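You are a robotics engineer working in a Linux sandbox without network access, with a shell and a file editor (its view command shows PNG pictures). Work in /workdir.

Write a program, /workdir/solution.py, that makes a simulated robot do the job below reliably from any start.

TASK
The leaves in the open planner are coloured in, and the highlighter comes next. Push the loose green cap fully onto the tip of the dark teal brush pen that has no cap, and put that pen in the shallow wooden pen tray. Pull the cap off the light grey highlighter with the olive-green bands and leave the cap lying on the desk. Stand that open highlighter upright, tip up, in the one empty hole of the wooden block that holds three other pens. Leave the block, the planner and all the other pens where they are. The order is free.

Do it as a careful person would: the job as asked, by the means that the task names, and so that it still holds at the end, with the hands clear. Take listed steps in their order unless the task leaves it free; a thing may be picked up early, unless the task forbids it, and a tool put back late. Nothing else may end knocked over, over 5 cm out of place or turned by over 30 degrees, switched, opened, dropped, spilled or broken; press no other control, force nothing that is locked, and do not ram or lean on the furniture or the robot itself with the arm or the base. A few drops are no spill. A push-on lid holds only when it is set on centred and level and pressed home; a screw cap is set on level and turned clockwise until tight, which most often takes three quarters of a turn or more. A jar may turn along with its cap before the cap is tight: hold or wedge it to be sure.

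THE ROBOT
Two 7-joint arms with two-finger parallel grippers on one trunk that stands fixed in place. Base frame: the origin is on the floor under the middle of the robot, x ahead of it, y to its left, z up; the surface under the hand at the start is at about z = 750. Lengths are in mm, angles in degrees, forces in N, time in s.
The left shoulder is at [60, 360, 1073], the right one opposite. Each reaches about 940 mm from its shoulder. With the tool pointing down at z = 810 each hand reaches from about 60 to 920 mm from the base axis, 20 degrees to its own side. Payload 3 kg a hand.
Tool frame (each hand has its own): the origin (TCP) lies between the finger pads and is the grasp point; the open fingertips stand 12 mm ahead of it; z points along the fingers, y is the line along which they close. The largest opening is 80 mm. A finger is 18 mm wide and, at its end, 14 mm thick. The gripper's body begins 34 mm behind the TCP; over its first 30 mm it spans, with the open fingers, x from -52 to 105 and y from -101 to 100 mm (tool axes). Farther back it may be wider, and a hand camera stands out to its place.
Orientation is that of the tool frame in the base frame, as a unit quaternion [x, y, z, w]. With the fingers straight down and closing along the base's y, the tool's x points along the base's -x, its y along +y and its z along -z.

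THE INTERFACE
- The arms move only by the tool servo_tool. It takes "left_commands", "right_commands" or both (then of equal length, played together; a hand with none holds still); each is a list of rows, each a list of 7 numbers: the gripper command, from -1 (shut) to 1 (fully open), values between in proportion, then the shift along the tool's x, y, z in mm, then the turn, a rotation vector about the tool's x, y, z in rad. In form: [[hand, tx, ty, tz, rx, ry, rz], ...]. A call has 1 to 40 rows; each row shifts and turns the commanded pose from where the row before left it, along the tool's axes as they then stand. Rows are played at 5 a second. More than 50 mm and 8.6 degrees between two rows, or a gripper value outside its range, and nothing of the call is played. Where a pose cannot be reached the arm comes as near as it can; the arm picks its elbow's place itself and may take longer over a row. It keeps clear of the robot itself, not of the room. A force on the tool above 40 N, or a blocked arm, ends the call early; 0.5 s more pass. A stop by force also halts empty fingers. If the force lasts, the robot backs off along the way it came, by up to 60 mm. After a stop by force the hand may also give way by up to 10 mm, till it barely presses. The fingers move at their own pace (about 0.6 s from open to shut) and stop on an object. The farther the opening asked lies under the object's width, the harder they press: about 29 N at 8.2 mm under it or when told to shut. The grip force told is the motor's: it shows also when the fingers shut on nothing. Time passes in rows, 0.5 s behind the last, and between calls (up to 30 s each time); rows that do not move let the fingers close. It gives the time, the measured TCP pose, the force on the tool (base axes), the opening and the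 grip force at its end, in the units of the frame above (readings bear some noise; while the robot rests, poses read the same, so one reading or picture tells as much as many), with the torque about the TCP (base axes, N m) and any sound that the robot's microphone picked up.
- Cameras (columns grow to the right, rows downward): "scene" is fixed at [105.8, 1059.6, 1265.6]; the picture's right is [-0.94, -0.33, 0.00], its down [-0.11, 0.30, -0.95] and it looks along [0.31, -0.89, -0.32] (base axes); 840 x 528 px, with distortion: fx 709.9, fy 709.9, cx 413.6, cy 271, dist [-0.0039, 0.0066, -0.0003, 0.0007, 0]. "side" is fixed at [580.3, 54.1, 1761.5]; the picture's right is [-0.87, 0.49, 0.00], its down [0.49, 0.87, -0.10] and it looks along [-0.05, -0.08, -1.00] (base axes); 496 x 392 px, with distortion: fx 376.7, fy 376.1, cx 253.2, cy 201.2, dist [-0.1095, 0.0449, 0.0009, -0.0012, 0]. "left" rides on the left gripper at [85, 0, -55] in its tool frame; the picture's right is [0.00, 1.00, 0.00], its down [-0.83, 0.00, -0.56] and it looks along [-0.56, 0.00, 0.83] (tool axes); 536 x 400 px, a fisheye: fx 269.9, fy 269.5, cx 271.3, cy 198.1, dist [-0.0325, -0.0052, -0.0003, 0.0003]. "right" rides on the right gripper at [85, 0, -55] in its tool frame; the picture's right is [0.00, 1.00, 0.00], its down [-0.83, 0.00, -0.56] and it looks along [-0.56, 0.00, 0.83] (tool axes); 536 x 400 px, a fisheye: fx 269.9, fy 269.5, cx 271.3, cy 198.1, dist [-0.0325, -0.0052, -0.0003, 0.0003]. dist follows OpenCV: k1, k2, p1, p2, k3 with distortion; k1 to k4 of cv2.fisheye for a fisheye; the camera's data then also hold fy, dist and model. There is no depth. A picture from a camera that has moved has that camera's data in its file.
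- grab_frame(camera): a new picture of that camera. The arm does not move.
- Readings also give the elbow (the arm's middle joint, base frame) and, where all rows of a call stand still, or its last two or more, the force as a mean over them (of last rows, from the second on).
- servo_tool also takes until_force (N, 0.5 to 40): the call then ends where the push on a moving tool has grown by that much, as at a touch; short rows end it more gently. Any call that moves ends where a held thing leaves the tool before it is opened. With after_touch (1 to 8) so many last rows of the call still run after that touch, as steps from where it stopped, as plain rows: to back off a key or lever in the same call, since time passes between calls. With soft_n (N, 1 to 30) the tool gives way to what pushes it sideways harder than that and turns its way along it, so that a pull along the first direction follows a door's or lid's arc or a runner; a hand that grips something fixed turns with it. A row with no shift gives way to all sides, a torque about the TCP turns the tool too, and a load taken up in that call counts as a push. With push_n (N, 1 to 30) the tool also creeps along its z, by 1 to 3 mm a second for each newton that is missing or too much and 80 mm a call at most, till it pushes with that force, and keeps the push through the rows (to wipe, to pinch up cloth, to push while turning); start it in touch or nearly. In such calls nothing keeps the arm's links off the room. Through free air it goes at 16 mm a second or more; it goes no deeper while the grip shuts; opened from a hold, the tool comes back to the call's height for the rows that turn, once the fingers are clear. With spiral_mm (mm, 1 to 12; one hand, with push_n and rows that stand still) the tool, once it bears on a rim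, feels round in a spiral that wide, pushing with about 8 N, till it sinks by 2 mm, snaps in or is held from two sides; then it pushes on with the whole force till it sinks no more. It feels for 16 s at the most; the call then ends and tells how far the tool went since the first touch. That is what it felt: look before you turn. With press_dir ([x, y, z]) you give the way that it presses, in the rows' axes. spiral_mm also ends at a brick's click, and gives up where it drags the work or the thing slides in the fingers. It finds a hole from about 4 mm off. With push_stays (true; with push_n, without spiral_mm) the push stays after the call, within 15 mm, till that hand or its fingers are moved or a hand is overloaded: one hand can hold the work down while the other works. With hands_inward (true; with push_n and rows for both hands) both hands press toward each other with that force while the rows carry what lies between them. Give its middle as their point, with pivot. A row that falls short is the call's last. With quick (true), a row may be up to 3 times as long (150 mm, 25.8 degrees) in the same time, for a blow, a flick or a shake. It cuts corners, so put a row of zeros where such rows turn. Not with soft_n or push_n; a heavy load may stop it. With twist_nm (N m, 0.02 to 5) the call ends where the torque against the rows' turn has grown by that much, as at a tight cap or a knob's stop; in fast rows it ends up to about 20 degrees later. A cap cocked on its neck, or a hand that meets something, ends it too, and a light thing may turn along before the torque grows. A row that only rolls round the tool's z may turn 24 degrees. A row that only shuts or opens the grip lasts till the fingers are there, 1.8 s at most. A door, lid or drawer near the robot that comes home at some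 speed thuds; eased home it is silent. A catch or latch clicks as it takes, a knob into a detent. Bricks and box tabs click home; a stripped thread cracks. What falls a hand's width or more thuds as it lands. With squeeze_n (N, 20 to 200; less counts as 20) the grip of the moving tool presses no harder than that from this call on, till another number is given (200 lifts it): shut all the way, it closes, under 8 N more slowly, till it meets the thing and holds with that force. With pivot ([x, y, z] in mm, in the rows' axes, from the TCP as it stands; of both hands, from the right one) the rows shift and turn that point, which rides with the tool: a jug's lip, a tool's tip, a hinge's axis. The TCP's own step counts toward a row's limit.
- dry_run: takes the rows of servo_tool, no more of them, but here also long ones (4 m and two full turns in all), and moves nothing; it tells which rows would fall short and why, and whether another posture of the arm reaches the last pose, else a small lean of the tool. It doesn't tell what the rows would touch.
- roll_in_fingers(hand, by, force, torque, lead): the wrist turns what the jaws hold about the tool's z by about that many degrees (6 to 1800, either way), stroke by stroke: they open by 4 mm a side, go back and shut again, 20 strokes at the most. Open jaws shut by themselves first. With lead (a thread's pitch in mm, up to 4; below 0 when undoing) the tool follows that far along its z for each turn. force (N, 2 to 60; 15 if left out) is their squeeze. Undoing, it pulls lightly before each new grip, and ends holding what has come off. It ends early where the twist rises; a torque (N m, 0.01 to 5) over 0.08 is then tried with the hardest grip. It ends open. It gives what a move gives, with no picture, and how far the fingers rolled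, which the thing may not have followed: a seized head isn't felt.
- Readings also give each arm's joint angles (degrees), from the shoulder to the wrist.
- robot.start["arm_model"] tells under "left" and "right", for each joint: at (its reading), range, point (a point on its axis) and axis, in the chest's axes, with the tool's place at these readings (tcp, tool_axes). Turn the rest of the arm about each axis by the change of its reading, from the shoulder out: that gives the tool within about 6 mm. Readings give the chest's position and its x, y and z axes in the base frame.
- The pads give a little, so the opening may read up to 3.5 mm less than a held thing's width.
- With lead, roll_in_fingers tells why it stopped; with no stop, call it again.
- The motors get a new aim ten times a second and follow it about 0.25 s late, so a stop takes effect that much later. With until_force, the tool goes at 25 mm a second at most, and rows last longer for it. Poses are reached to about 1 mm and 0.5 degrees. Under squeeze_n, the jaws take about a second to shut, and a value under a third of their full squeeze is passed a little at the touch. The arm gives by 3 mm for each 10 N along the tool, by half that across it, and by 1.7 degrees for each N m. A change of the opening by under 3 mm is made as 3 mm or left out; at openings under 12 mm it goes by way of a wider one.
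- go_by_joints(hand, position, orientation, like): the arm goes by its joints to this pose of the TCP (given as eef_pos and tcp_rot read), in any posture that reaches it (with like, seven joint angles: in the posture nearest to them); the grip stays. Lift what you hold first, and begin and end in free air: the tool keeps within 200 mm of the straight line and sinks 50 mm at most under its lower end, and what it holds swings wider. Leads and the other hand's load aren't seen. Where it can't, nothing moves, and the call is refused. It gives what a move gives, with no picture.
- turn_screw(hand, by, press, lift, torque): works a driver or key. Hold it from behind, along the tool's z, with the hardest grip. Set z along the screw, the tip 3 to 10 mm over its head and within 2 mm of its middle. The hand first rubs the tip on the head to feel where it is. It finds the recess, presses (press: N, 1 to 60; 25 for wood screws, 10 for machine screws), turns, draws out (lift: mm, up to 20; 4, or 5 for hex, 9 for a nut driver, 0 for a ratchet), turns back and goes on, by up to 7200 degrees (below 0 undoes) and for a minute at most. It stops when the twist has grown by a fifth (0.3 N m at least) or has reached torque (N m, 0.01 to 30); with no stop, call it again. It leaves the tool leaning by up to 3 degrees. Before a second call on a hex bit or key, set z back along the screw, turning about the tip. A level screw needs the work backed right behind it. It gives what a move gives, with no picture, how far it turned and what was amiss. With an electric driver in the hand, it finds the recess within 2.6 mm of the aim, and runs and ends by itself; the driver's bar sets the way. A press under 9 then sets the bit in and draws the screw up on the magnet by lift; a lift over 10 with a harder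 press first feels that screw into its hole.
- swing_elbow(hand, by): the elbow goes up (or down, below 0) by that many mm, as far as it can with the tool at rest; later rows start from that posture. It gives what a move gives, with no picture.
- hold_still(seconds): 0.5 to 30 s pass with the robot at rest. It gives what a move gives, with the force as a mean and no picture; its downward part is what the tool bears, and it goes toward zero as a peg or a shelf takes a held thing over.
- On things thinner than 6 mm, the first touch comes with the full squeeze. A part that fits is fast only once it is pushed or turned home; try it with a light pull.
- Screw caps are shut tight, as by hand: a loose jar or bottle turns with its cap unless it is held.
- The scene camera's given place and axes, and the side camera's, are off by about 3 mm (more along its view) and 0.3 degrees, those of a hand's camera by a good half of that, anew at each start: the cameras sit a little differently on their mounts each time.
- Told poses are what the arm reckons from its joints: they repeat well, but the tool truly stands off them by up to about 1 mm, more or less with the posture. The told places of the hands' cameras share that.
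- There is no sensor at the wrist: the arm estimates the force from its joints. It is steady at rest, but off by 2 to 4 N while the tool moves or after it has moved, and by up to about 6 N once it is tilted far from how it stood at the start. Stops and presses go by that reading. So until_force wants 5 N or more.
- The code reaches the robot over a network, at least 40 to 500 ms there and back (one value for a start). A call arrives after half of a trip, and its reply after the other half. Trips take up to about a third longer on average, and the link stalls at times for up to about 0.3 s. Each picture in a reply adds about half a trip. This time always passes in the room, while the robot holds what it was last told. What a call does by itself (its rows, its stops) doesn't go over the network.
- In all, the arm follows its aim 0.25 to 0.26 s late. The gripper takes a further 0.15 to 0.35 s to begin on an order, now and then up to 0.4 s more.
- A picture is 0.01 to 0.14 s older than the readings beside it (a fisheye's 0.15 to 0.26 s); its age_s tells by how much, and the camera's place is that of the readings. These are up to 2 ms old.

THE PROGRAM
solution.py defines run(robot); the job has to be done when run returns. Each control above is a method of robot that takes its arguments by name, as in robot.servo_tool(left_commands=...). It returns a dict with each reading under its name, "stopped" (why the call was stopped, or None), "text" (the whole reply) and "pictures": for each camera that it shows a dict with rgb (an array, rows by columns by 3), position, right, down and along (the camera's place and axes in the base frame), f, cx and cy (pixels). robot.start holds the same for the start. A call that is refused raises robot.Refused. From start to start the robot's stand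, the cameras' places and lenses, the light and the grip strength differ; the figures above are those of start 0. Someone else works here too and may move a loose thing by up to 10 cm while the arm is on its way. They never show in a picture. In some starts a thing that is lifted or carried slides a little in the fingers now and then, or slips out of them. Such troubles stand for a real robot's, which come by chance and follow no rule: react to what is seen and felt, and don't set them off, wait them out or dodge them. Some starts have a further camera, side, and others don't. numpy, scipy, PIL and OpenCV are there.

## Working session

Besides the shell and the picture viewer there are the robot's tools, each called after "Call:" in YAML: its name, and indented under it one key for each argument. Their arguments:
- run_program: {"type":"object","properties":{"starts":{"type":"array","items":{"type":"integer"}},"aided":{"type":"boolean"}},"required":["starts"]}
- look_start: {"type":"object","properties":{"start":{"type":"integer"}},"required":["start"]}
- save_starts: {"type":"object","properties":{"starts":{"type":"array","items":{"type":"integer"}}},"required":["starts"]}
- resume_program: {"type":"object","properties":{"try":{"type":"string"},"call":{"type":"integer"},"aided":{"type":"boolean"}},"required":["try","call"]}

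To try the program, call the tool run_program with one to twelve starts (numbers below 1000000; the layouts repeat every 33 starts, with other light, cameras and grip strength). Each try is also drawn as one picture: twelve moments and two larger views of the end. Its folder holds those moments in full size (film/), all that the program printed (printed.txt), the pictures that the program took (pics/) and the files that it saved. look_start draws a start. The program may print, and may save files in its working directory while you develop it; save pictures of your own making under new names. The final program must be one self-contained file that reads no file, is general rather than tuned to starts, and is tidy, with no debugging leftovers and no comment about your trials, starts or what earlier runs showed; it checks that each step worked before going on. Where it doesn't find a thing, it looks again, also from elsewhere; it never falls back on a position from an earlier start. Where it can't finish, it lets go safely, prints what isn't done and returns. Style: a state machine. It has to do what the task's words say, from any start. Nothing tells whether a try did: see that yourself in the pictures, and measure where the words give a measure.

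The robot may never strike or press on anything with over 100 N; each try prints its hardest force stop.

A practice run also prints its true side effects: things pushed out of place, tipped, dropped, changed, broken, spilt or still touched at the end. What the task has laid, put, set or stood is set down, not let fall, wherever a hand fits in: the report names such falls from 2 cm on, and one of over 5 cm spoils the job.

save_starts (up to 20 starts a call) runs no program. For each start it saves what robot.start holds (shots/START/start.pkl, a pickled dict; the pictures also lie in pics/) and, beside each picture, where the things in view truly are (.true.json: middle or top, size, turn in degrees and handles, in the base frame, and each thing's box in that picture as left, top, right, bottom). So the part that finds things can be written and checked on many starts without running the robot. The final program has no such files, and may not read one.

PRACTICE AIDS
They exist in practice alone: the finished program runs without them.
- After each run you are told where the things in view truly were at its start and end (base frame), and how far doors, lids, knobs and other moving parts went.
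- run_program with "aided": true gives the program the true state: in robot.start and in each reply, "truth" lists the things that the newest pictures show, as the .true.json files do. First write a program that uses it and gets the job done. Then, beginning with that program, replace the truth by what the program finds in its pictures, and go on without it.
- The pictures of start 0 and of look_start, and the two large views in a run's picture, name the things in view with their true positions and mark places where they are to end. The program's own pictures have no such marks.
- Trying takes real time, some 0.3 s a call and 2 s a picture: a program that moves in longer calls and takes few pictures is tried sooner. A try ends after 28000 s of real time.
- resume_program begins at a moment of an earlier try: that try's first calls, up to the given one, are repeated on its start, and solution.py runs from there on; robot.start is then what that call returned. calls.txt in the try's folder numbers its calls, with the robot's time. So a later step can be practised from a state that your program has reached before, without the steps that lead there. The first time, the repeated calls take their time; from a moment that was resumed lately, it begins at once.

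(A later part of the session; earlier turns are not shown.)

View /workdir/view/sheet_side.png

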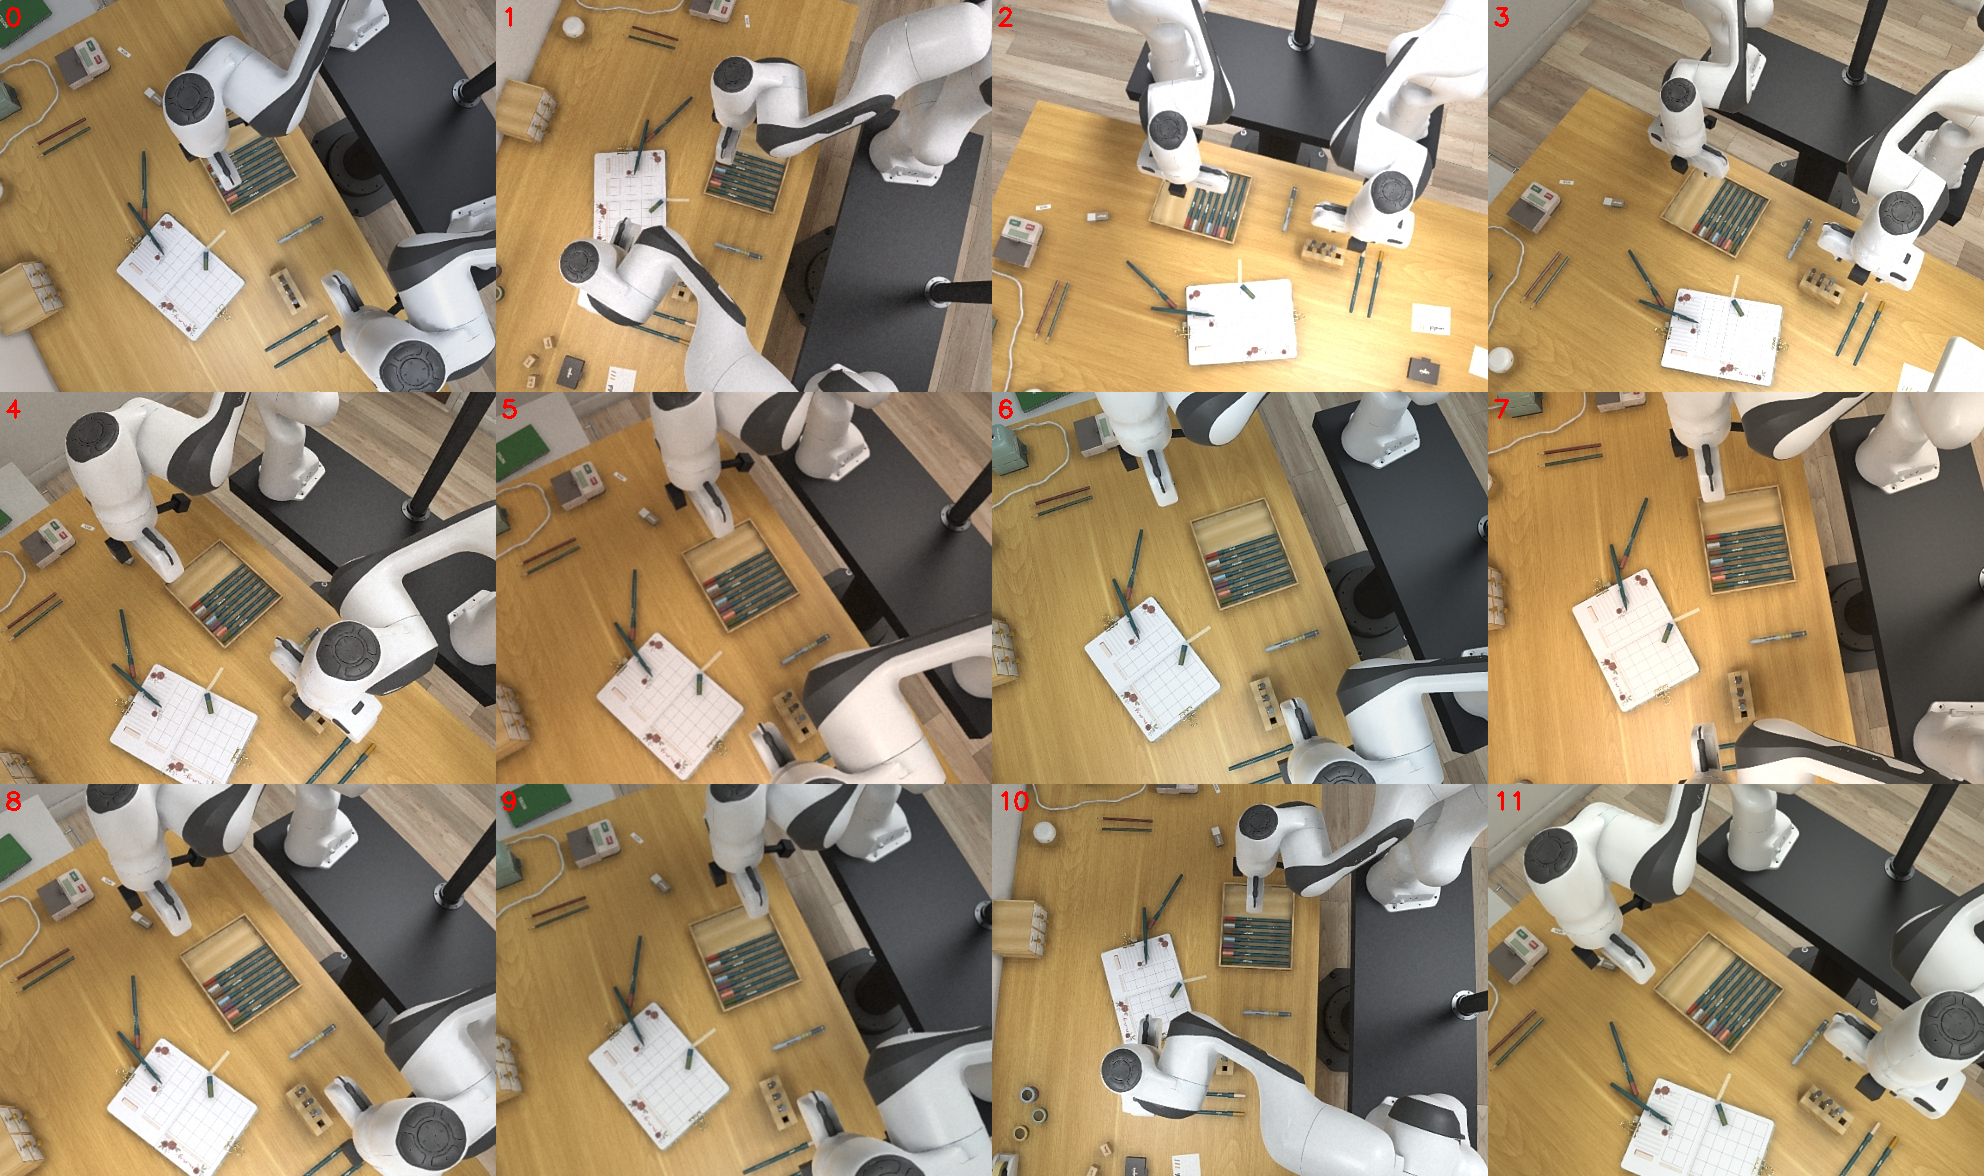

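View /workdir/view/sheet_scene.png

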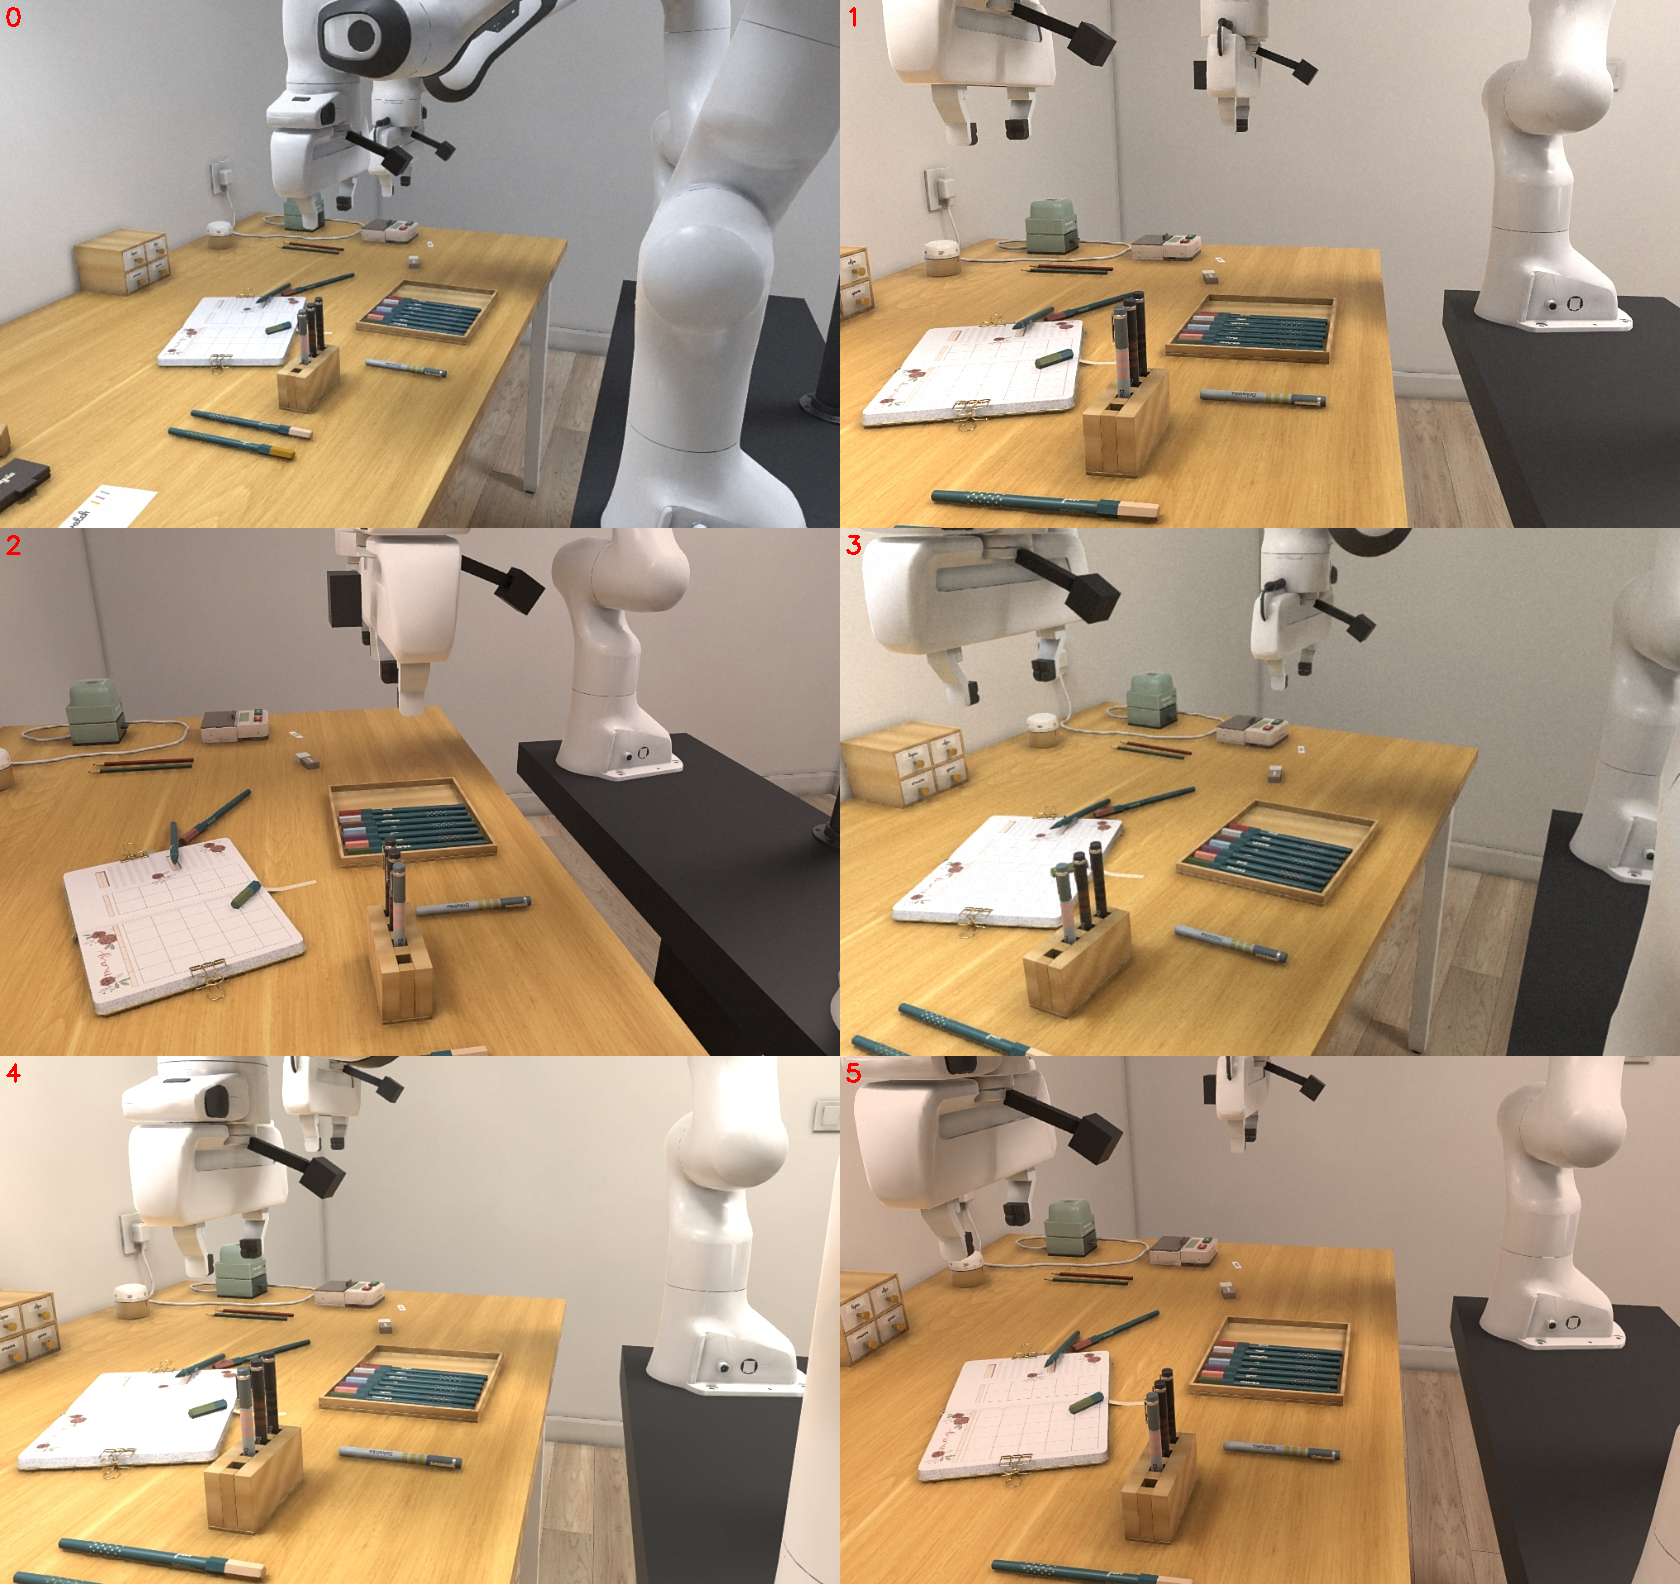

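View /workdir/view/sheet_right.png

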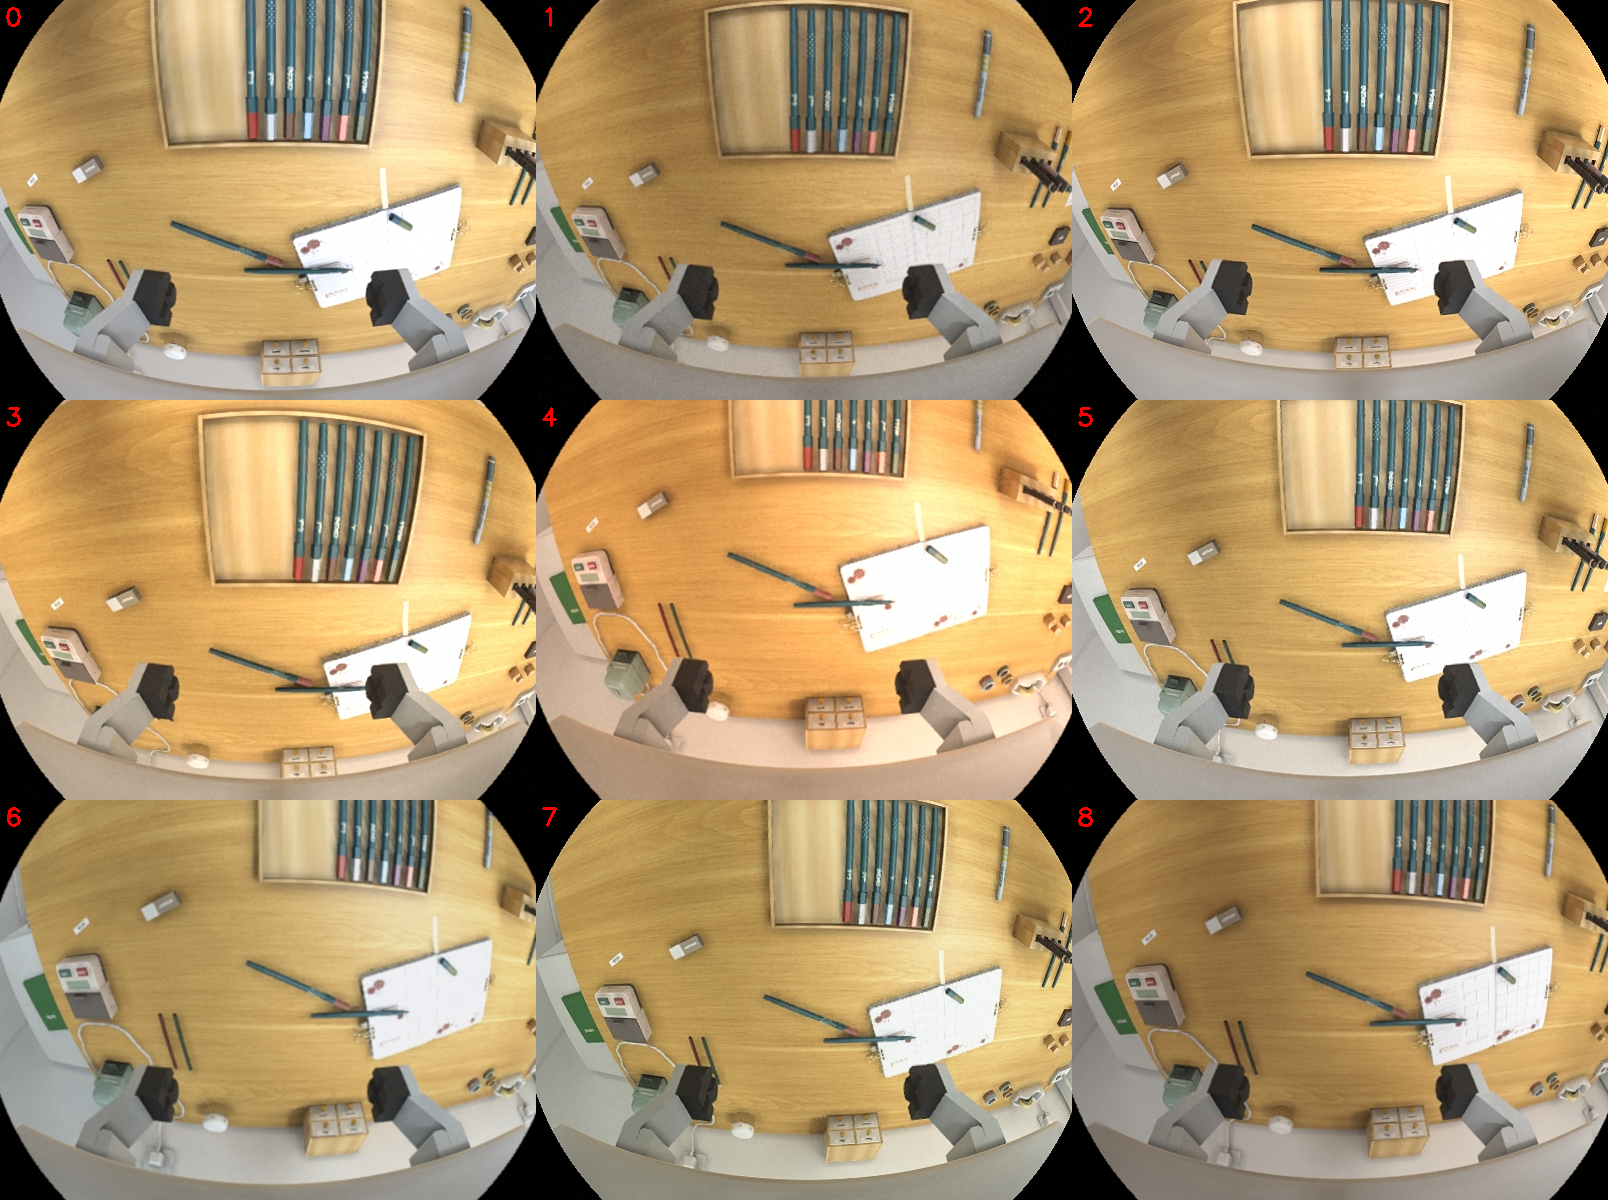

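```bash
cd /workdir; cat > dev/tab.py <<'E'
import json,glob,pickle,numpy as np
names=set()
for i in range(40):
    T={}
    for f in glob.glob(f'shots/{i}/pics/*.true.json'):
        for t in json.load(open(f))['things']: T[t['name']]=t; names.add(t['name'])
    d=pickle.load(open(f'shots/{i}/start.pkl','rb'))
    s=f'{i:2d} '
    for n in ['sage brush pen','pen tray','olive highlighter',"marker stand's hole"]:
        t=T.get(n)
        if t: s+=f"{[int(x) for x in t.get('centre',t.get('top'))]} {t['yaw']:.0f} {t.get('tilt','')}|"
    print(s,[int(x) for x in d['left_eef_pos']],[int(x) for x in d['right_eef_pos']],len(d['pictures']),d['pictures']['right']['rgb'].shape[:2],d['pictures']['right']['f'],d['pictures']['right']['model'], d['chest position'])
print(names)
E
python3 dev/tab.py
```

```text
 0 [818, -104, 767] 13 82|[500, -150, 755] -90 |[468, 100, 756] -90 90|[570, 256, 754] 90 | [497, 276, 1054] [565, -146, 999] 4 (400, 536) 269.9 fisheye [-0.1, -0.1, 1073.0]
 1 [768, -154, 767] 13 82|[450, -200, 755] -90 |[418, 50, 756] -90 90|[520, 206, 754] 90 | [623, 183, 1044] [482, -199, 1036] 4 (400, 536) 269.9 fisheye [-0.1, -0.1, 1073.1]
 2 [768, -104, 767] 13 82|[450, -150, 755] -90 |[418, 100, 756] -90 90|[520, 256, 754] 90 | [520, 244, 1059] [492, -150, 1014] 4 (400, 536) 269.9 fisheye [0.1, -0.0, 1072.8]
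 3 [818, -104, 767] 13 82|[500, -150, 758] -90 0|[468, 100, 756] -90 90|[570, 256, 754] 90 | [578, 260, 1074] [511, -200, 993] 4 (400, 536) 269.9 fisheye [-0.1, -0.0, 1072.9]
 4 [768, -154, 767] 13 82|[450, -200, 755] -90 |[418, 50, 756] -90 90|[520, 206, 754] 90 | [535, 165, 992] [585, -218, 1083] 4 (400, 536) 269.9 fisheye [-0.1, -0.2, 1072.8]
 5 [768, -104, 767] 13 82|[450, -150, 755] -90 |[418, 100, 756] -90 90|[520, 256, 754] 90 | [614, 308, 1072] [503, -188, 1068] 4 (400, 536) 269.9 fisheye [0.1, 0.1, 1073.0]
 6 [818, -104, 767] 13 82|[500, -150, 755] -90 |[468, 100, 756] -90 90|[570, 256, 754] 90 | [543, 314, 1012] [628, -257, 1066] 4 (400, 536) 269.9 fisheye [-0.0, 0.0, 1073.0]
 7 [768, -154, 767] 13 82|[450, -200, 755] -90 |[418, 50, 756] -90 90|[520, 206, 754] 90 | [584, 275, 1017] [509, -272, 1077] 4 (400, 536) 269.9 fisheye [-0.0, -0.1, 1073.1]
 8 [768, -104, 767] 13 82|[450, -150, 755] -90 |[418, 100, 756] -90 90|[520, 256, 754] 90 | [500, 298, 1009] [557, -240, 1069] 4 (400, 536) 269.9 fisheye [-0.1, -0.2, 1072.8]
 9 [818, -104, 767] 13 82|[500, -150, 758] -90 0|[468, 100, 756] -90 90|[570, 256, 754] 90 | [548, 317, 1084] [486, -196, 1020] 4 (400, 536) 269.9 fisheye [0.1, 0.0, 1072.9]
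10 [768, -154, 767] 13 82|[450, -200, 758] -90 0|[418, 50, 756] -90 90|[520, 206, 754] 90 | [660, 199, 1050] [462, -250, 1007] 4 (400, 536) 269.9 fisheye [-0.0, -0.2, 1073.0]
11 [768, -104, 767] 13 82|[450, -150, 755] -90 |[418, 100, 756] -90 90|[520, 256, 754] 90 | [471, 216, 1052] [588, -256, 1047] 4 (400, 536) 269.9 fisheye [-0.1, 0.0, 1073.1]
12 [818, -104, 767] 13 82|[500, -150, 755] -90 |[468, 100, 756] -90 90|[570, 256, 754] 90 | [628, 241, 1060] [541, -249, 1071] 4 (400, 536) 269.9 fisheye [-0.2, 0.0, 1072.9]
13 [768, -154, 767] 13 82|[450, -200, 755] -90 |[418, 50, 756] -90 90|[520, 206, 754] 90 | [503, 204, 980] [601, -287, 1065] 4 (400, 536) 269.9 fisheye [0.2, 0.0, 1073.0]
14 [768, -104, 767] 13 82|[450, -150, 758] -90 0|[418, 100, 756] -90 90|[520, 256, 754] 90 | [470, 208, 1045] [523, -231, 980] 4 (400, 536) 269.9 fisheye [-0.1, 0.0, 1073.2]
15 [768, -154, 767] 13 82|[450, -200, 755] -90 |[418, 50, 756] -90 90|[520, 206, 754] 90 | [667, 183, 995] [605, -223, 1046] 4 (400, 536) 269.9 fisheye [0.0, -0.2, 1073.0]
16 [768, -104, 767] 13 82|[450, -150, 755] -90 |[418, 100, 756] -90 90|[520, 256, 754] 90 | [479, 198, 1065] [561, -258, 1071] 4 (400, 536) 269.9 fisheye [-0.2, 0.0, 1072.9]
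17 [768, -154, 767] 13 82|[450, -200, 755] -90 |[418, 50, 756] -90 90|[520, 206, 754] 90 | [502, 204, 997] [611, -311, 984] 4 (400, 536) 269.9 fisheye [0.0, -0.0, 1073.1]
18 [768, -104, 767] 13 82|[450, -150, 755] -90 |[418, 100, 756] -90 90|[520, 256, 754] 90 | [564, 266, 997] [641, -274, 1083] 4 (400, 536) 269.9 fisheye [-0.1, -0.0, 1072.8]
19 [768, -154, 767] 13 82|[450, -200, 755] -90 |[418, 50, 756] -90 90|[520, 206, 754] 90 | [544, 243, 990] [565, -230, 1077] 4 (400, 536) 269.9 fisheye [-0.0, -0.0, 1073.0]
20 [768, -104, 767] 13 82|[450, -150, 755] -90 |[418, 100, 756] -90 90|[520, 256, 754] 90 | [568, 212, 1077] [578, -233, 1086] 4 (400, 536) 269.9 fisheye [-0.1, 0.0, 1073.0]
21 [768, -154, 767] 13 82|[450, -200, 755] -90 |[418, 50, 756] -90 90|[520, 206, 754] 90 | [562, 155, 987] [566, -230, 1009] 4 (400, 536) 269.9 fisheye [0.1, 0.2, 1072.9]
22 [768, -104, 767] 13 82|[450, -150, 755] -90 |[418, 100, 756] -90 90|[520, 256, 754] 90 | [595, 299, 1060] [640, -172, 1048] 4 (400, 536) 269.9 fisheye [0.1, 0.0, 1072.9]
23 [768, -154, 767] 13 82|[450, -200, 755] -90 |[418, 50, 756] -90 90|[520, 206, 754] 90 | [525, 164, 1010] [587, -329, 1061] 4 (400, 536) 269.9 fisheye [0.0, 0.0, 1072.8]
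24 [768, -104, 767] 13 82|[450, -150, 755] -90 |[418, 100, 756] -90 90|[520, 256, 754] 90 | [528, 303, 1072] [641, -276, 1019] 4 (400, 536) 269.9 fisheye [0.0, 0.1, 1072.9]
25 [768, -104, 767] 13 82|[450, -150, 755] -90 |[418, 100, 756] -90 90|[520, 256, 754] 90 | [552, 313, 1033] [497, -183, 1016] 4 (400, 536) 269.9 fisheye [0.2, 0.1, 1073.0]
26 [768, -104, 767] 13 82|[450, -150, 755] -90 |[418, 100, 756] -90 90|[520, 256, 754] 90 | [525, 289, 1051] [544, -142, 1031] 4 (400, 536) 269.9 fisheye [0.2, 0.1, 1073.1]
27 [768, -104, 767] 13 82|[450, -150, 755] -90 |[418, 100, 756] -90 90|[520, 256, 754] 90 | [534, 198, 1057] [519, -147, 1067] 4 (400, 536) 269.9 fisheye [0.0, 0.1, 1073.1]
28 [768, -104, 767] 13 82|[450, -150, 755] -90 |[418, 100, 756] -90 90|[520, 256, 754] 90 | [528, 214, 1059] [621, -258, 1012] 4 (400, 536) 269.9 fisheye [-0.1, -0.1, 1073.1]
29 [768, -104, 767] 13 82|[450, -150, 755] -90 |[418, 100, 756] -90 90|[520, 256, 754] 90 | [582, 257, 987] [635, -187, 1030] 4 (400, 536) 269.9 fisheye [-0.1, -0.0, 1073.0]
30 [768, -104, 767] 13 82|[450, -150, 755] -90 |[418, 100, 756] -90 90|[520, 256, 754] 90 | [533, 244, 1019] [632, -165, 1001] 4 (400, 536) 269.9 fisheye [-0.1, -0.0, 1073.0]
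31 [768, -104, 767] 13 82|[450, -150, 755] -90 |[418, 100, 756] -90 90|[520, 256, 754] 90 | [480, 288, 986] [491, -204, 1020] 4 (400, 536) 269.9 fisheye [-0.1, -0.0, 1073.1]
32 [768, -104, 767] 13 82|[450, -150, 755] -90 |[418, 100, 756] -90 90|[520, 256, 754] 90 | [528, 234, 1005] [527, -175, 1005] 4 (400, 536) 269.9 fisheye [0.1, 0.1, 1073.0]
33 [818, -104, 767] 13 82|[500, -150, 755] -90 |[468, 100, 756] -90 90|[570, 256, 754] 90 | [501, 258, 987] [537, -222, 994] 4 (400, 536) 269.9 fisheye [0.0, 0.2, 1072.9]
34 [768, -154, 767] 13 82|[450, -200, 755] -90 |[418, 50, 756] -90 90|[520, 206, 754] 90 | [554, 152, 1029] [463, -269, 1080] 4 (400, 536) 269.9 fisheye [-0.2, 0.0, 1073.0]
35 [768, -104, 767] 13 82|[450, -150, 755] -90 |[418, 100, 756] -90 90|[520, 256, 754] 90 | [623, 304, 1048] [536, -254, 1083] 4 (400, 536) 269.9 fisheye [-0.0, -0.0, 1073.1]
36 [818, -104, 767] 13 82|[500, -150, 755] -90 |[468, 100, 756] -90 90|[570, 256, 754] 90 | [543, 266, 1035] [552, -235, 1009] 4 (400, 536) 269.9 fisheye [-0.1, -0.0, 1073.2]
37 [768, -154, 767] 13 82|[450, -200, 755] -90 |[418, 50, 756] -90 90|[520, 206, 754] 90 | [603, 228, 1046] [589, -333, 997] 4 (400, 536) 269.9 fisheye [0.0, -0.2, 1072.9]
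38 [768, -104, 767] 13 82|[450, -150, 755] -90 |[418, 100, 756] -90 90|[520, 256, 754] 90 | [632, 267, 999] [536, -253, 992] 4 (400, 536) 269.9 fisheye [0.1, 0.0, 1073.1]
39 [818, -104, 767] 13 82|[500, -150, 755] -90 |[468, 100, 756] -90 90|[570, 256, 754] 90 | [572, 220, 1054] [595, -263, 1067] 4 (400, 536) 269.9 fisheye [-0.0, 0.0, 1073.1]
{'left calendar page', 'binder clip lever', 'sage brush pen', 'black fineliner cap', 'rose pen cap', 'sage pen cap', 'planner cover', 'ochre brush pen', 'sepia fineliner', 'sepia fineliner cap', 'cocoa brush pen', 'blush highlighter', "marker stand's hole", 'eraser', 'cocoa pen cap', 'plum brush pen', 'mist brush pen', 'sky pen cap', 'blush highlighter cap', 'wire binder clip', 'plum pen cap', 'ochre pen cap', 'olive highlighter', 'black fineliner', 'sky brush pen', 'coral pen cap', 'marker stand', 'mist pen cap', 'rose brush pen', 'brick pen cap', 'olive highlighter cap', 'sand pen cap', 'sand brush pen', 'pen tray', 'brick brush pen'}
```

```bash
cd /workdir; cat > dev/tab2.py <<'E'
import json,glob,pickle,numpy as np
A={}
for i in range(40):
    T={}
    for f in glob.glob(f'shots/{i}/pics/*.true.json'):
        for t in json.load(open(f))['things']: T[t['name']]=t
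    off=np.array(T['olive highlighter']['centre'])-[468,100,756]
    for n,t in T.items():
        t=dict(t); t.pop('box',None)
        k='centre' if 'centre' in t else 'top'
        t[k]=list(map(float,np.array(t[k])-off))
        A.setdefault(n,set()).add(json.dumps(t))
for n in sorted(A):
    for s in A[n]: print(s)
E
python3 dev/tab2.py; python3 - <<'E'
import pickle
for i in range(0,40,3):
    d=pickle.load(open(f'/workdir/shots/{i}/start.pkl','rb'))
    print(i,d['left_tcp_rot'],d['right_tcp_rot'],d['left_joint angles'],d['right_joint angles'])
    for c,p in d['pictures'].items(): print('   ',c,p['position'],p['along'],p['f'],p['cx'],p['cy'],p['dist'],p['rgb'].shape)
    if i>8: break
E
```

```text
{"name": "binder clip lever", "centre": [751.0, 181.0, 765.0], "handles": [[744.0, 204.0, 768.0]], "moves": "turns", "axis": [-0.96, -0.29, 0.0], "pivot": [749.0, 189.0, 758.0], "now": 32.9, "shut_open": [0.0, 67.0]}
{"name": "binder clip lever", "centre": [751.0, 181.0, 765.0], "handles": [[694.0, 154.0, 768.0]], "moves": "turns", "axis": [-0.96, -0.29, 0.0], "pivot": [699.0, 139.0, 758.0], "now": 32.9, "shut_open": [0.0, 67.0]}
{"name": "binder clip lever", "centre": [751.0, 181.0, 765.0], "handles": [[694.0, 204.0, 768.0]], "moves": "turns", "axis": [-0.96, -0.29, 0.0], "pivot": [699.0, 189.0, 758.0], "now": 32.9, "shut_open": [0.0, 67.0]}
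{"name": "black fineliner", "centre": [570.0, 178.0, 816.0], "size": [11.0, 11.0, 124.0], "yaw": -180.0, "tilt": 0, "foot_top_z": [754.0, 878.0]}
{"name": "black fineliner", "centre": [570.0, 178.0, 816.0], "size": [11.0, 11.0, 124.0], "yaw": 180.0, "tilt": 0, "foot_top_z": [754.0, 878.0]}
{"name": "black fineliner cap", "centre": [571.0, 178.0, 872.0], "size": [14.0, 11.0, 36.0], "yaw": 180.0, "tilt": 0, "foot_top_z": [854.0, 890.0]}
{"name": "black fineliner cap", "centre": [571.0, 178.0, 872.0], "size": [14.0, 11.0, 36.0], "yaw": -180.0, "tilt": 0, "foot_top_z": [854.0, 890.0]}
{"name": "blush highlighter", "centre": [570.0, 230.0, 816.0], "size": [11.0, 11.0, 124.0], "yaw": -180.0, "tilt": 0, "foot_top_z": [754.0, 878.0]}
{"name": "blush highlighter", "centre": [570.0, 230.0, 816.0], "size": [11.0, 11.0, 124.0], "yaw": 180.0, "tilt": 0, "foot_top_z": [754.0, 878.0]}
{"name": "blush highlighter cap", "centre": [571.0, 230.0, 872.0], "size": [14.0, 11.0, 36.0], "yaw": -180.0, "tilt": 0, "foot_top_z": [854.0, 890.0]}
{"name": "blush highlighter cap", "centre": [571.0, 230.0, 872.0], "size": [14.0, 11.0, 36.0], "yaw": 180.0, "tilt": 0, "foot_top_z": [854.0, 890.0]}
{"name": "brick brush pen", "centre": [495.0, -167.0, 760.0], "size": [10.0, 10.0, 179.0], "yaw": -90.0, "tilt": 90, "foot_top_z": [755.0, 766.0]}
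{"name": "brick brush pen", "centre": [494.0, -167.0, 760.0], "size": [10.0, 10.0, 179.0], "yaw": -90.0, "tilt": 90, "foot_top_z": [755.0, 766.0]}
{"name": "brick pen cap", "centre": [570.0, -167.0, 761.0], "size": [14.0, 12.0, 48.0], "yaw": -90.0, "tilt": 90, "foot_top_z": [755.0, 767.0]}
{"name": "cocoa brush pen", "centre": [496.0, -126.0, 760.0], "size": [10.0, 10.0, 179.0], "yaw": -90.0, "tilt": 90, "foot_top_z": [755.0, 766.0]}
{"name": "cocoa brush pen", "centre": [495.0, -126.0, 760.0], "size": [10.0, 10.0, 179.0], "yaw": -90.0, "tilt": 90, "foot_top_z": [755.0, 766.0]}
{"name": "cocoa pen cap", "centre": [571.0, -126.0, 761.0], "size": [14.0, 12.0, 48.0], "yaw": -90.0, "tilt": 90, "foot_top_z": [755.0, 767.0]}
{"name": "coral pen cap", "centre": [571.0, -65.0, 761.0], "size": [14.0, 12.0, 48.0], "yaw": -90.0, "tilt": 90, "foot_top_z": [755.0, 767.0]}
{"name": "eraser", "centre": [630.0, -420.0, 756.0], "size": [60.0, 22.0, 12.0], "yaw": -70.0, "tilt": 0, "foot_top_z": [750.0, 762.0]}
{"name": "left calendar page", "centre": [777.0, 116.0, 762.0], "corners": [[847.0, 35.0, 759.0], [799.0, 164.0, 764.0], [609.0, 96.0, 764.0], [653.0, -34.0, 759.0]], "top_z": 764.0, "own_corners": [[609.0, 96.0, 764.0], [653.0, -34.0, 759.0], [847.0, 35.0, 759.0], [799.0, 164.0, 764.0]], "lies_open": 1.0}
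{"name": "marker stand", "centre": [570.0, 217.0, 779.0], "size": [112.0, 46.0, 58.0], "yaw": 90.0, "tilt": 0, "foot_top_z": [750.0, 808.0]}
{"name": "marker stand's hole", "top": [570.0, 256.0, 754.0], "size": [14.0, 14.0], "yaw": 90.0}
{"name": "mist brush pen", "centre": [497.0, -147.0, 760.0], "size": [10.0, 10.0, 179.0], "yaw": -90.0, "tilt": 90, "foot_top_z": [755.0, 766.0]}
{"name": "mist brush pen", "centre": [496.0, -147.0, 760.0], "size": [10.0, 10.0, 179.0], "yaw": -90.0, "tilt": 90, "foot_top_z": [755.0, 766.0]}
{"name": "mist pen cap", "centre": [572.0, -147.0, 761.0], "size": [14.0, 12.0, 48.0], "yaw": -90.0, "tilt": 90, "foot_top_z": [755.0, 767.0]}
{"name": "ochre brush pen", "centre": [611.0, 380.0, 755.0], "size": [10.0, 10.0, 179.0], "yaw": 90.0, "tilt": 90, "foot_top_z": [750.0, 761.0]}
{"name": "ochre pen cap", "centre": [535.0, 380.0, 756.0], "size": [14.0, 12.0, 48.0], "yaw": 90.0, "tilt": 90, "foot_top_z": [750.0, 762.0]}
{"name": "olive highlighter", "centre": [468.0, 100.0, 756.0], "size": [11.0, 11.0, 124.0], "yaw": -90.0, "tilt": 90, "foot_top_z": [750.0, 761.0]}
{"name": "olive highlighter cap", "centre": [412.0, 101.0, 756.0], "size": [14.0, 11.0, 36.0], "yaw": -90.0, "tilt": 90, "foot_top_z": [750.0, 761.0]}
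{"name": "pen tray", "top": [500.0, -150.0, 755.0], "size": [240.0, 198.0], "yaw": -90.0}
{"name": "pen tray", "centre": [500.0, -150.0, 758.0], "size": [250.0, 208.0, 16.0], "yaw": -90.0, "tilt": 0, "foot_top_z": [750.0, 766.0]}
{"name": "planner cover", "centre": [776.0, 118.0, 757.0], "handles": [[646.0, 115.0, 758.0]], "moves": "turns", "axis": [-0.94, -0.34, 0.0], "pivot": [750.0, 0.0, 761.0], "now": 177.9, "shut_open": [0.0, 180.0]}
{"name": "plum brush pen", "centre": [496.0, -85.0, 760.0], "size": [10.0, 10.0, 179.0], "yaw": -90.0, "tilt": 90, "foot_top_z": [755.0, 766.0]}
{"name": "plum pen cap", "centre": [572.0, -85.0, 761.0], "size": [14.0, 12.0, 48.0], "yaw": -90.0, "tilt": 90, "foot_top_z": [755.0, 767.0]}
{"name": "rose brush pen", "centre": [767.0, -217.0, 755.0], "size": [10.0, 10.0, 179.0], "yaw": 154.0, "tilt": 90, "foot_top_z": [750.0, 761.0]}
{"name": "rose pen cap", "centre": [801.0, -149.0, 756.0], "size": [14.0, 12.0, 48.0], "yaw": 154.0, "tilt": 90, "foot_top_z": [750.0, 762.0]}
{"name": "sage brush pen", "centre": [818.0, -104.0, 767.0], "size": [10.0, 10.0, 179.0], "yaw": 13.0, "tilt": 82, "foot_top_z": [747.0, 787.0]}
{"name": "sage pen cap", "centre": [720.0, 49.0, 767.0], "size": [14.0, 12.0, 48.0], "yaw": 151.0, "tilt": 90, "foot_top_z": [761.0, 774.0]}
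{"name": "sand brush pen", "centre": [611.0, 330.0, 755.0], "size": [10.0, 10.0, 179.0], "yaw": 90.0, "tilt": 90, "foot_top_z": [750.0, 761.0]}
{"name": "sand pen cap", "centre": [535.0, 330.0, 756.0], "size": [14.0, 12.0, 48.0], "yaw": 90.0, "tilt": 90, "foot_top_z": [750.0, 762.0]}
{"name": "sepia fineliner", "centre": [570.0, 204.0, 816.0], "size": [11.0, 11.0, 124.0], "yaw": 180.0, "tilt": 0, "foot_top_z": [754.0, 878.0]}
{"name": "sepia fineliner", "centre": [570.0, 204.0, 816.0], "size": [11.0, 11.0, 124.0], "yaw": -180.0, "tilt": 0, "foot_top_z": [754.0, 878.0]}
{"name": "sepia fineliner cap", "centre": [571.0, 204.0, 872.0], "size": [14.0, 11.0, 36.0], "yaw": -180.0, "tilt": 0, "foot_top_z": [854.0, 890.0]}
{"name": "sepia fineliner cap", "centre": [571.0, 204.0, 872.0], "size": [14.0, 11.0, 36.0], "yaw": 180.0, "tilt": 0, "foot_top_z": [854.0, 890.0]}
{"name": "sky brush pen", "centre": [494.0, -106.0, 760.0], "size": [10.0, 10.0, 179.0], "yaw": -90.0, "tilt": 90, "foot_top_z": [755.0, 766.0]}
{"name": "sky pen cap", "centre": [570.0, -106.0, 761.0], "size": [14.0, 12.0, 48.0], "yaw": -90.0, "tilt": 90, "foot_top_z": [755.0, 767.0]}
{"name": "wire binder clip", "centre": [748.0, 192.0, 752.0], "size": [43.0, 34.0, 4.0], "yaw": 107.0, "tilt": 1, "foot_top_z": [750.0, 754.0]}
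0 [0.0, 1.0, 0.0, 0.0] [0.001, 1.0, 0.0, 0.0] [4.4, -16.5, 6.2, 139.0, 2.1, 57.4, 9.2] [17.9, 4.9, 5.0, 123.7, -0.5, 51.4, 23.3]
    scene [ 105.8 1059.6 1265.6] [ 0.3147 -0.8943 -0.318 ] 709.9 413.6 271.0 [-0.0039  0.0066 -0.0003  0.0007  0.    ] (528, 840, 3)
    right [ 481.  -145.3 1053.4] [ 5.645e-01  7.000e-04 -8.254e-01] 269.9 271.3 198.1 [-0.0325 -0.0052 -0.0003  0.0003] (400, 536, 3)
    left [ 413.2  275.2 1110.5] [ 0.5638  0.0012 -0.8259] 269.9 271.3 198.1 [-0.0325 -0.0052 -0.0003  0.0003] (400, 536, 3)
    side [ 580.3   54.1 1761.5] [-0.0469 -0.0826 -0.9955] 376.7 253.2 201.2 [-0.1095  0.0449  0.0009 -0.0012  0.    ] (392, 496, 3)
3 [0.0, 1.0, -0.001, 0.0] [0.0, 1.0, 0.0, 0.0] [4.0, -3.6, 6.8, 122.3, 0.6, 61.2, 10.4] [14.1, -5.9, 5.4, 137.8, 0.7, 48.1, 19.0]
    scene [ 155.4  691.2 1197.9] [ 0.3946 -0.8366 -0.3799] 709.9 413.6 271.0 [-0.0039  0.0066 -0.0003  0.0007  0.    ] (528, 840, 3)
    right [ 426.3 -199.1 1048. ] [ 5.621e-01  3.000e-04 -8.271e-01] 269.9 271.3 198.1 [-0.0325 -0.0052 -0.0003  0.0003] (400, 536, 3)
    left [ 493.2  259.8 1129.9] [ 0.5631 -0.0015 -0.8264] 269.9 271.3 198.1 [-0.0325 -0.0052 -0.0003  0.0003] (400, 536, 3)
    side [ 949.7  188.6 2018.4] [-0.3643 -0.2059 -0.9082] 478.4 253.2 201.2 [-0.1095  0.0449  0.0009 -0.0012  0.    ] (392, 496, 3)
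6 [0.0, 1.0, 0.0, 0.0] [0.0, 1.0, 0.0, 0.0] [2.7, -6.3, 2.6, 135.2, 0.4, 51.1, 5.1] [5.4, 5.4, 5.0, 112.5, -0.5, 62.1, 10.6]
    scene [ 102.   717.9 1153.9] [ 0.4496 -0.8372 -0.3113] 709.9 413.6 271.0 [-0.0039  0.0066 -0.0003  0.0007  0.    ] (528, 840, 3)
    right [ 543.3 -255.9 1120.5] [ 5.628e-01 -4.000e-04 -8.266e-01] 269.9 271.3 198.1 [-0.0325 -0.0052 -0.0003  0.0003] (400, 536, 3)
    left [ 459.3  313.9 1068. ] [ 5.624e-01 -3.000e-04 -8.269e-01] 269.9 271.3 198.1 [-0.0325 -0.0052 -0.0003  0.0003] (400, 536, 3)
    side [ 607.1  180.5 1756.3] [-0.0768 -0.2223 -0.972 ] 416.4 253.2 201.2 [-0.1095  0.0449  0.0009 -0.0012  0.    ] (392, 496, 3)
9 [0.0, 1.0, 0.0, 0.0] [0.0, 1.0, 0.0, 0.0] [0.1, -10.5, 4.6, 128.5, 0.9, 62.0, 4.2] [14.3, -11.9, 6.7, 140.0, 1.7, 51.8, 19.7]
    scene [ 316.2  794.2 1212.2] [ 0.1757 -0.893  -0.4145] 709.9 413.6 271.0 [-0.0039  0.0066 -0.0003  0.0007  0.    ] (528, 840, 3)
    right [ 401.9 -196.6 1074.3] [ 5.621e-01 -8.000e-04 -8.270e-01] 269.9 271.3 198.1 [-0.0325 -0.0052 -0.0003  0.0003] (400, 536, 3)
    left [ 462.   317.6 1139.8] [ 0.5622 -0.0009 -0.827 ] 269.9 271.3 198.1 [-0.0325 -0.0052 -0.0003  0.0003] (400, 536, 3)
    side [ 630.2  200.2 1751. ] [-0.1055 -0.2554 -0.9611] 420.0 253.2 201.2 [-0.1095  0.0449  0.0009 -0.0012  0.    ] (392, 496, 3)
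```

```bash
cd /workdir; cat > dev/lib0.py <<'E'
import numpy as np, cv2, json, pickle
from scipy.spatial.transform import Rotation as Rot
def unit(v):
    v=np.asarray(v,float); return v/np.linalg.norm(v)
def frame(z,x):
    z=unit(z); x=unit(np.asarray(x,float)-np.dot(x,z)*z); return np.column_stack([x,np.cross(z,x),z])
def down(az,tilt=0):
    # tool pointing down, tool x at azimuth az; tilt>0 leans the hand toward its camera side
    a=np.radians(az); R=frame([0,0,-1],[np.cos(a),np.sin(a),0])
    return R@Rot.from_rotvec([0,-np.radians(tilt),0]).as_matrix()
class Rig:
    def __init__(s,robot):
        s.r=robot; s.last=robot.start; s.grip={h:robot.start[h+'_opening']/40-1 if robot.start[h+'_finger_force']<5 else -1 for h in('left','right')}; s.truth={}; s.note(robot.start); s.n=0
    def note(s,rep):
        if 'left_eef_pos' in rep: s.last=rep
        tr=rep.get('truth') or []
        if isinstance(tr,dict): tr=tr['things']
        for t in tr: s.truth[t['name']]=t
        return rep
    def pose(s,h):
        return np.array(s.last[h+'_eef_pos'],float),Rot.from_quat(s.last[h+'_tcp_rot']).as_matrix()
    def rows(s,h,p,R,n):
        p0,R0=s.pose(h); rv=Rot.from_matrix(R0.T@R).as_rotvec(); out=[]; Rk=R0
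        for k in range(n):
            out.append([s.grip[h],*(Rk.T@(p-p0)/n),*(rv/n)]); Rk=Rk@Rot.from_rotvec(rv/n).as_matrix()
        return [[float(x) for x in r] for r in out]
    def move(s,step=35,deg=7,still=0,**kw):
        T={h:kw.pop(h) for h in('left','right') if h in kw}
        n=1
        for h,(p,R) in T.items():
            p0,R0=s.pose(h); n=max(n,int(np.ceil(np.linalg.norm(p-p0)/step)),int(np.ceil(np.degrees(Rot.from_matrix(R0.T@R).magnitude())/deg)))
        rows={h:s.rows(h,np.array(p,float),R,n)+[[s.grip[h],0,0,0,0,0,0]]*still for h,(p,R) in T.items()}
        for k in range(0,n+still,40):
            rep=s.note(s.r.servo_tool(**{h+'_commands':r[k:k+40] for h,r in rows.items()},**kw))
            if rep['stopped']: print('STOP',rep['stopped']); break
        for h,(p,R) in T.items():
            p0,R0=s.pose(h); print(' move',h,np.round(p,1),'err',np.round(p0-p,1),round(np.degrees(Rot.from_matrix(R0.T@R).magnitude()),2),'F',rep[h+'_force'],'open',rep[h+'_opening'],'q',rep[h+'_joint angles'])
        return rep
    def jaws(s,h,mm,n=5,**kw):
        s.grip[h]=float(np.clip(mm/40-1,-1,1))
        rep=s.note(s.r.servo_tool(**{h+'_commands':[[s.grip[h],0,0,0,0,0,0]]*n},**kw))
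        print(' jaws',h,mm,rep[h+'_opening'],rep[h+'_finger_force'],rep[h+'_force'],rep['stopped'])
        return rep
    def snap(s,cam,name):
        rep=s.note(s.r.grab_frame(camera=cam))
        pickle.dump(dict(pic=rep['pictures'][cam],truth=rep.get('truth'),state={k:v for k,v in s.last.items() if k not in('pictures','truth')}),open(name+'.pkl','wb'))
        return rep['pictures'][cam]
E
cat > dev/ex1.py <<'E'
def run(robot):
    g=Rig(robot)
    print(robot.start['truth'])
    rep=g.move(left=([468,200,960],down(180)),right=([780,-130,900],down(270)))
    print(rep['text']); print(rep.keys(), rep['pictures'].keys())
    rep=g.r.grab_frame(camera='right'); print(rep['text'],rep.keys())
    g.snap('right','pen_hi')
    g.move(right=([800,-40,810],down(270)));g.snap('right','pen_lo')
    g.move(right=([800,-110,810],down(270)));g.snap('right','pen_lo2')
    g.move(right=([600,-250,950],down(180)))
    g.move(right=([540,-230,850],down(180)));g.snap('right','tray')
    g.move(right=([500,-330,1000],down(180)))
    g.move(left=([600,256,950],down(180)));g.snap('left','block')
    g.move(left=([480,100,950],down(180)))
    g.move(left=([480,100,800],down(180)));g.snap('left','hl');g.snap('scene','hl_scene')
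    g.move(left=([480,100,950],down(180)))
    g.move(left=([720,49,950],down(150)))
    g.move(left=([700,13,800],down(61)));g.snap('left','cap')
    g.move(left=([750,30,800],down(150)));g.snap('left','cap2')
    g.move(left=([755,110,800],down(230)));g.snap('left','cap3')
    g.move(left=([720,110,950],down(180)))
E
cat dev/lib0.py dev/ex1.py > solution.py
```

```text
(no output)
```

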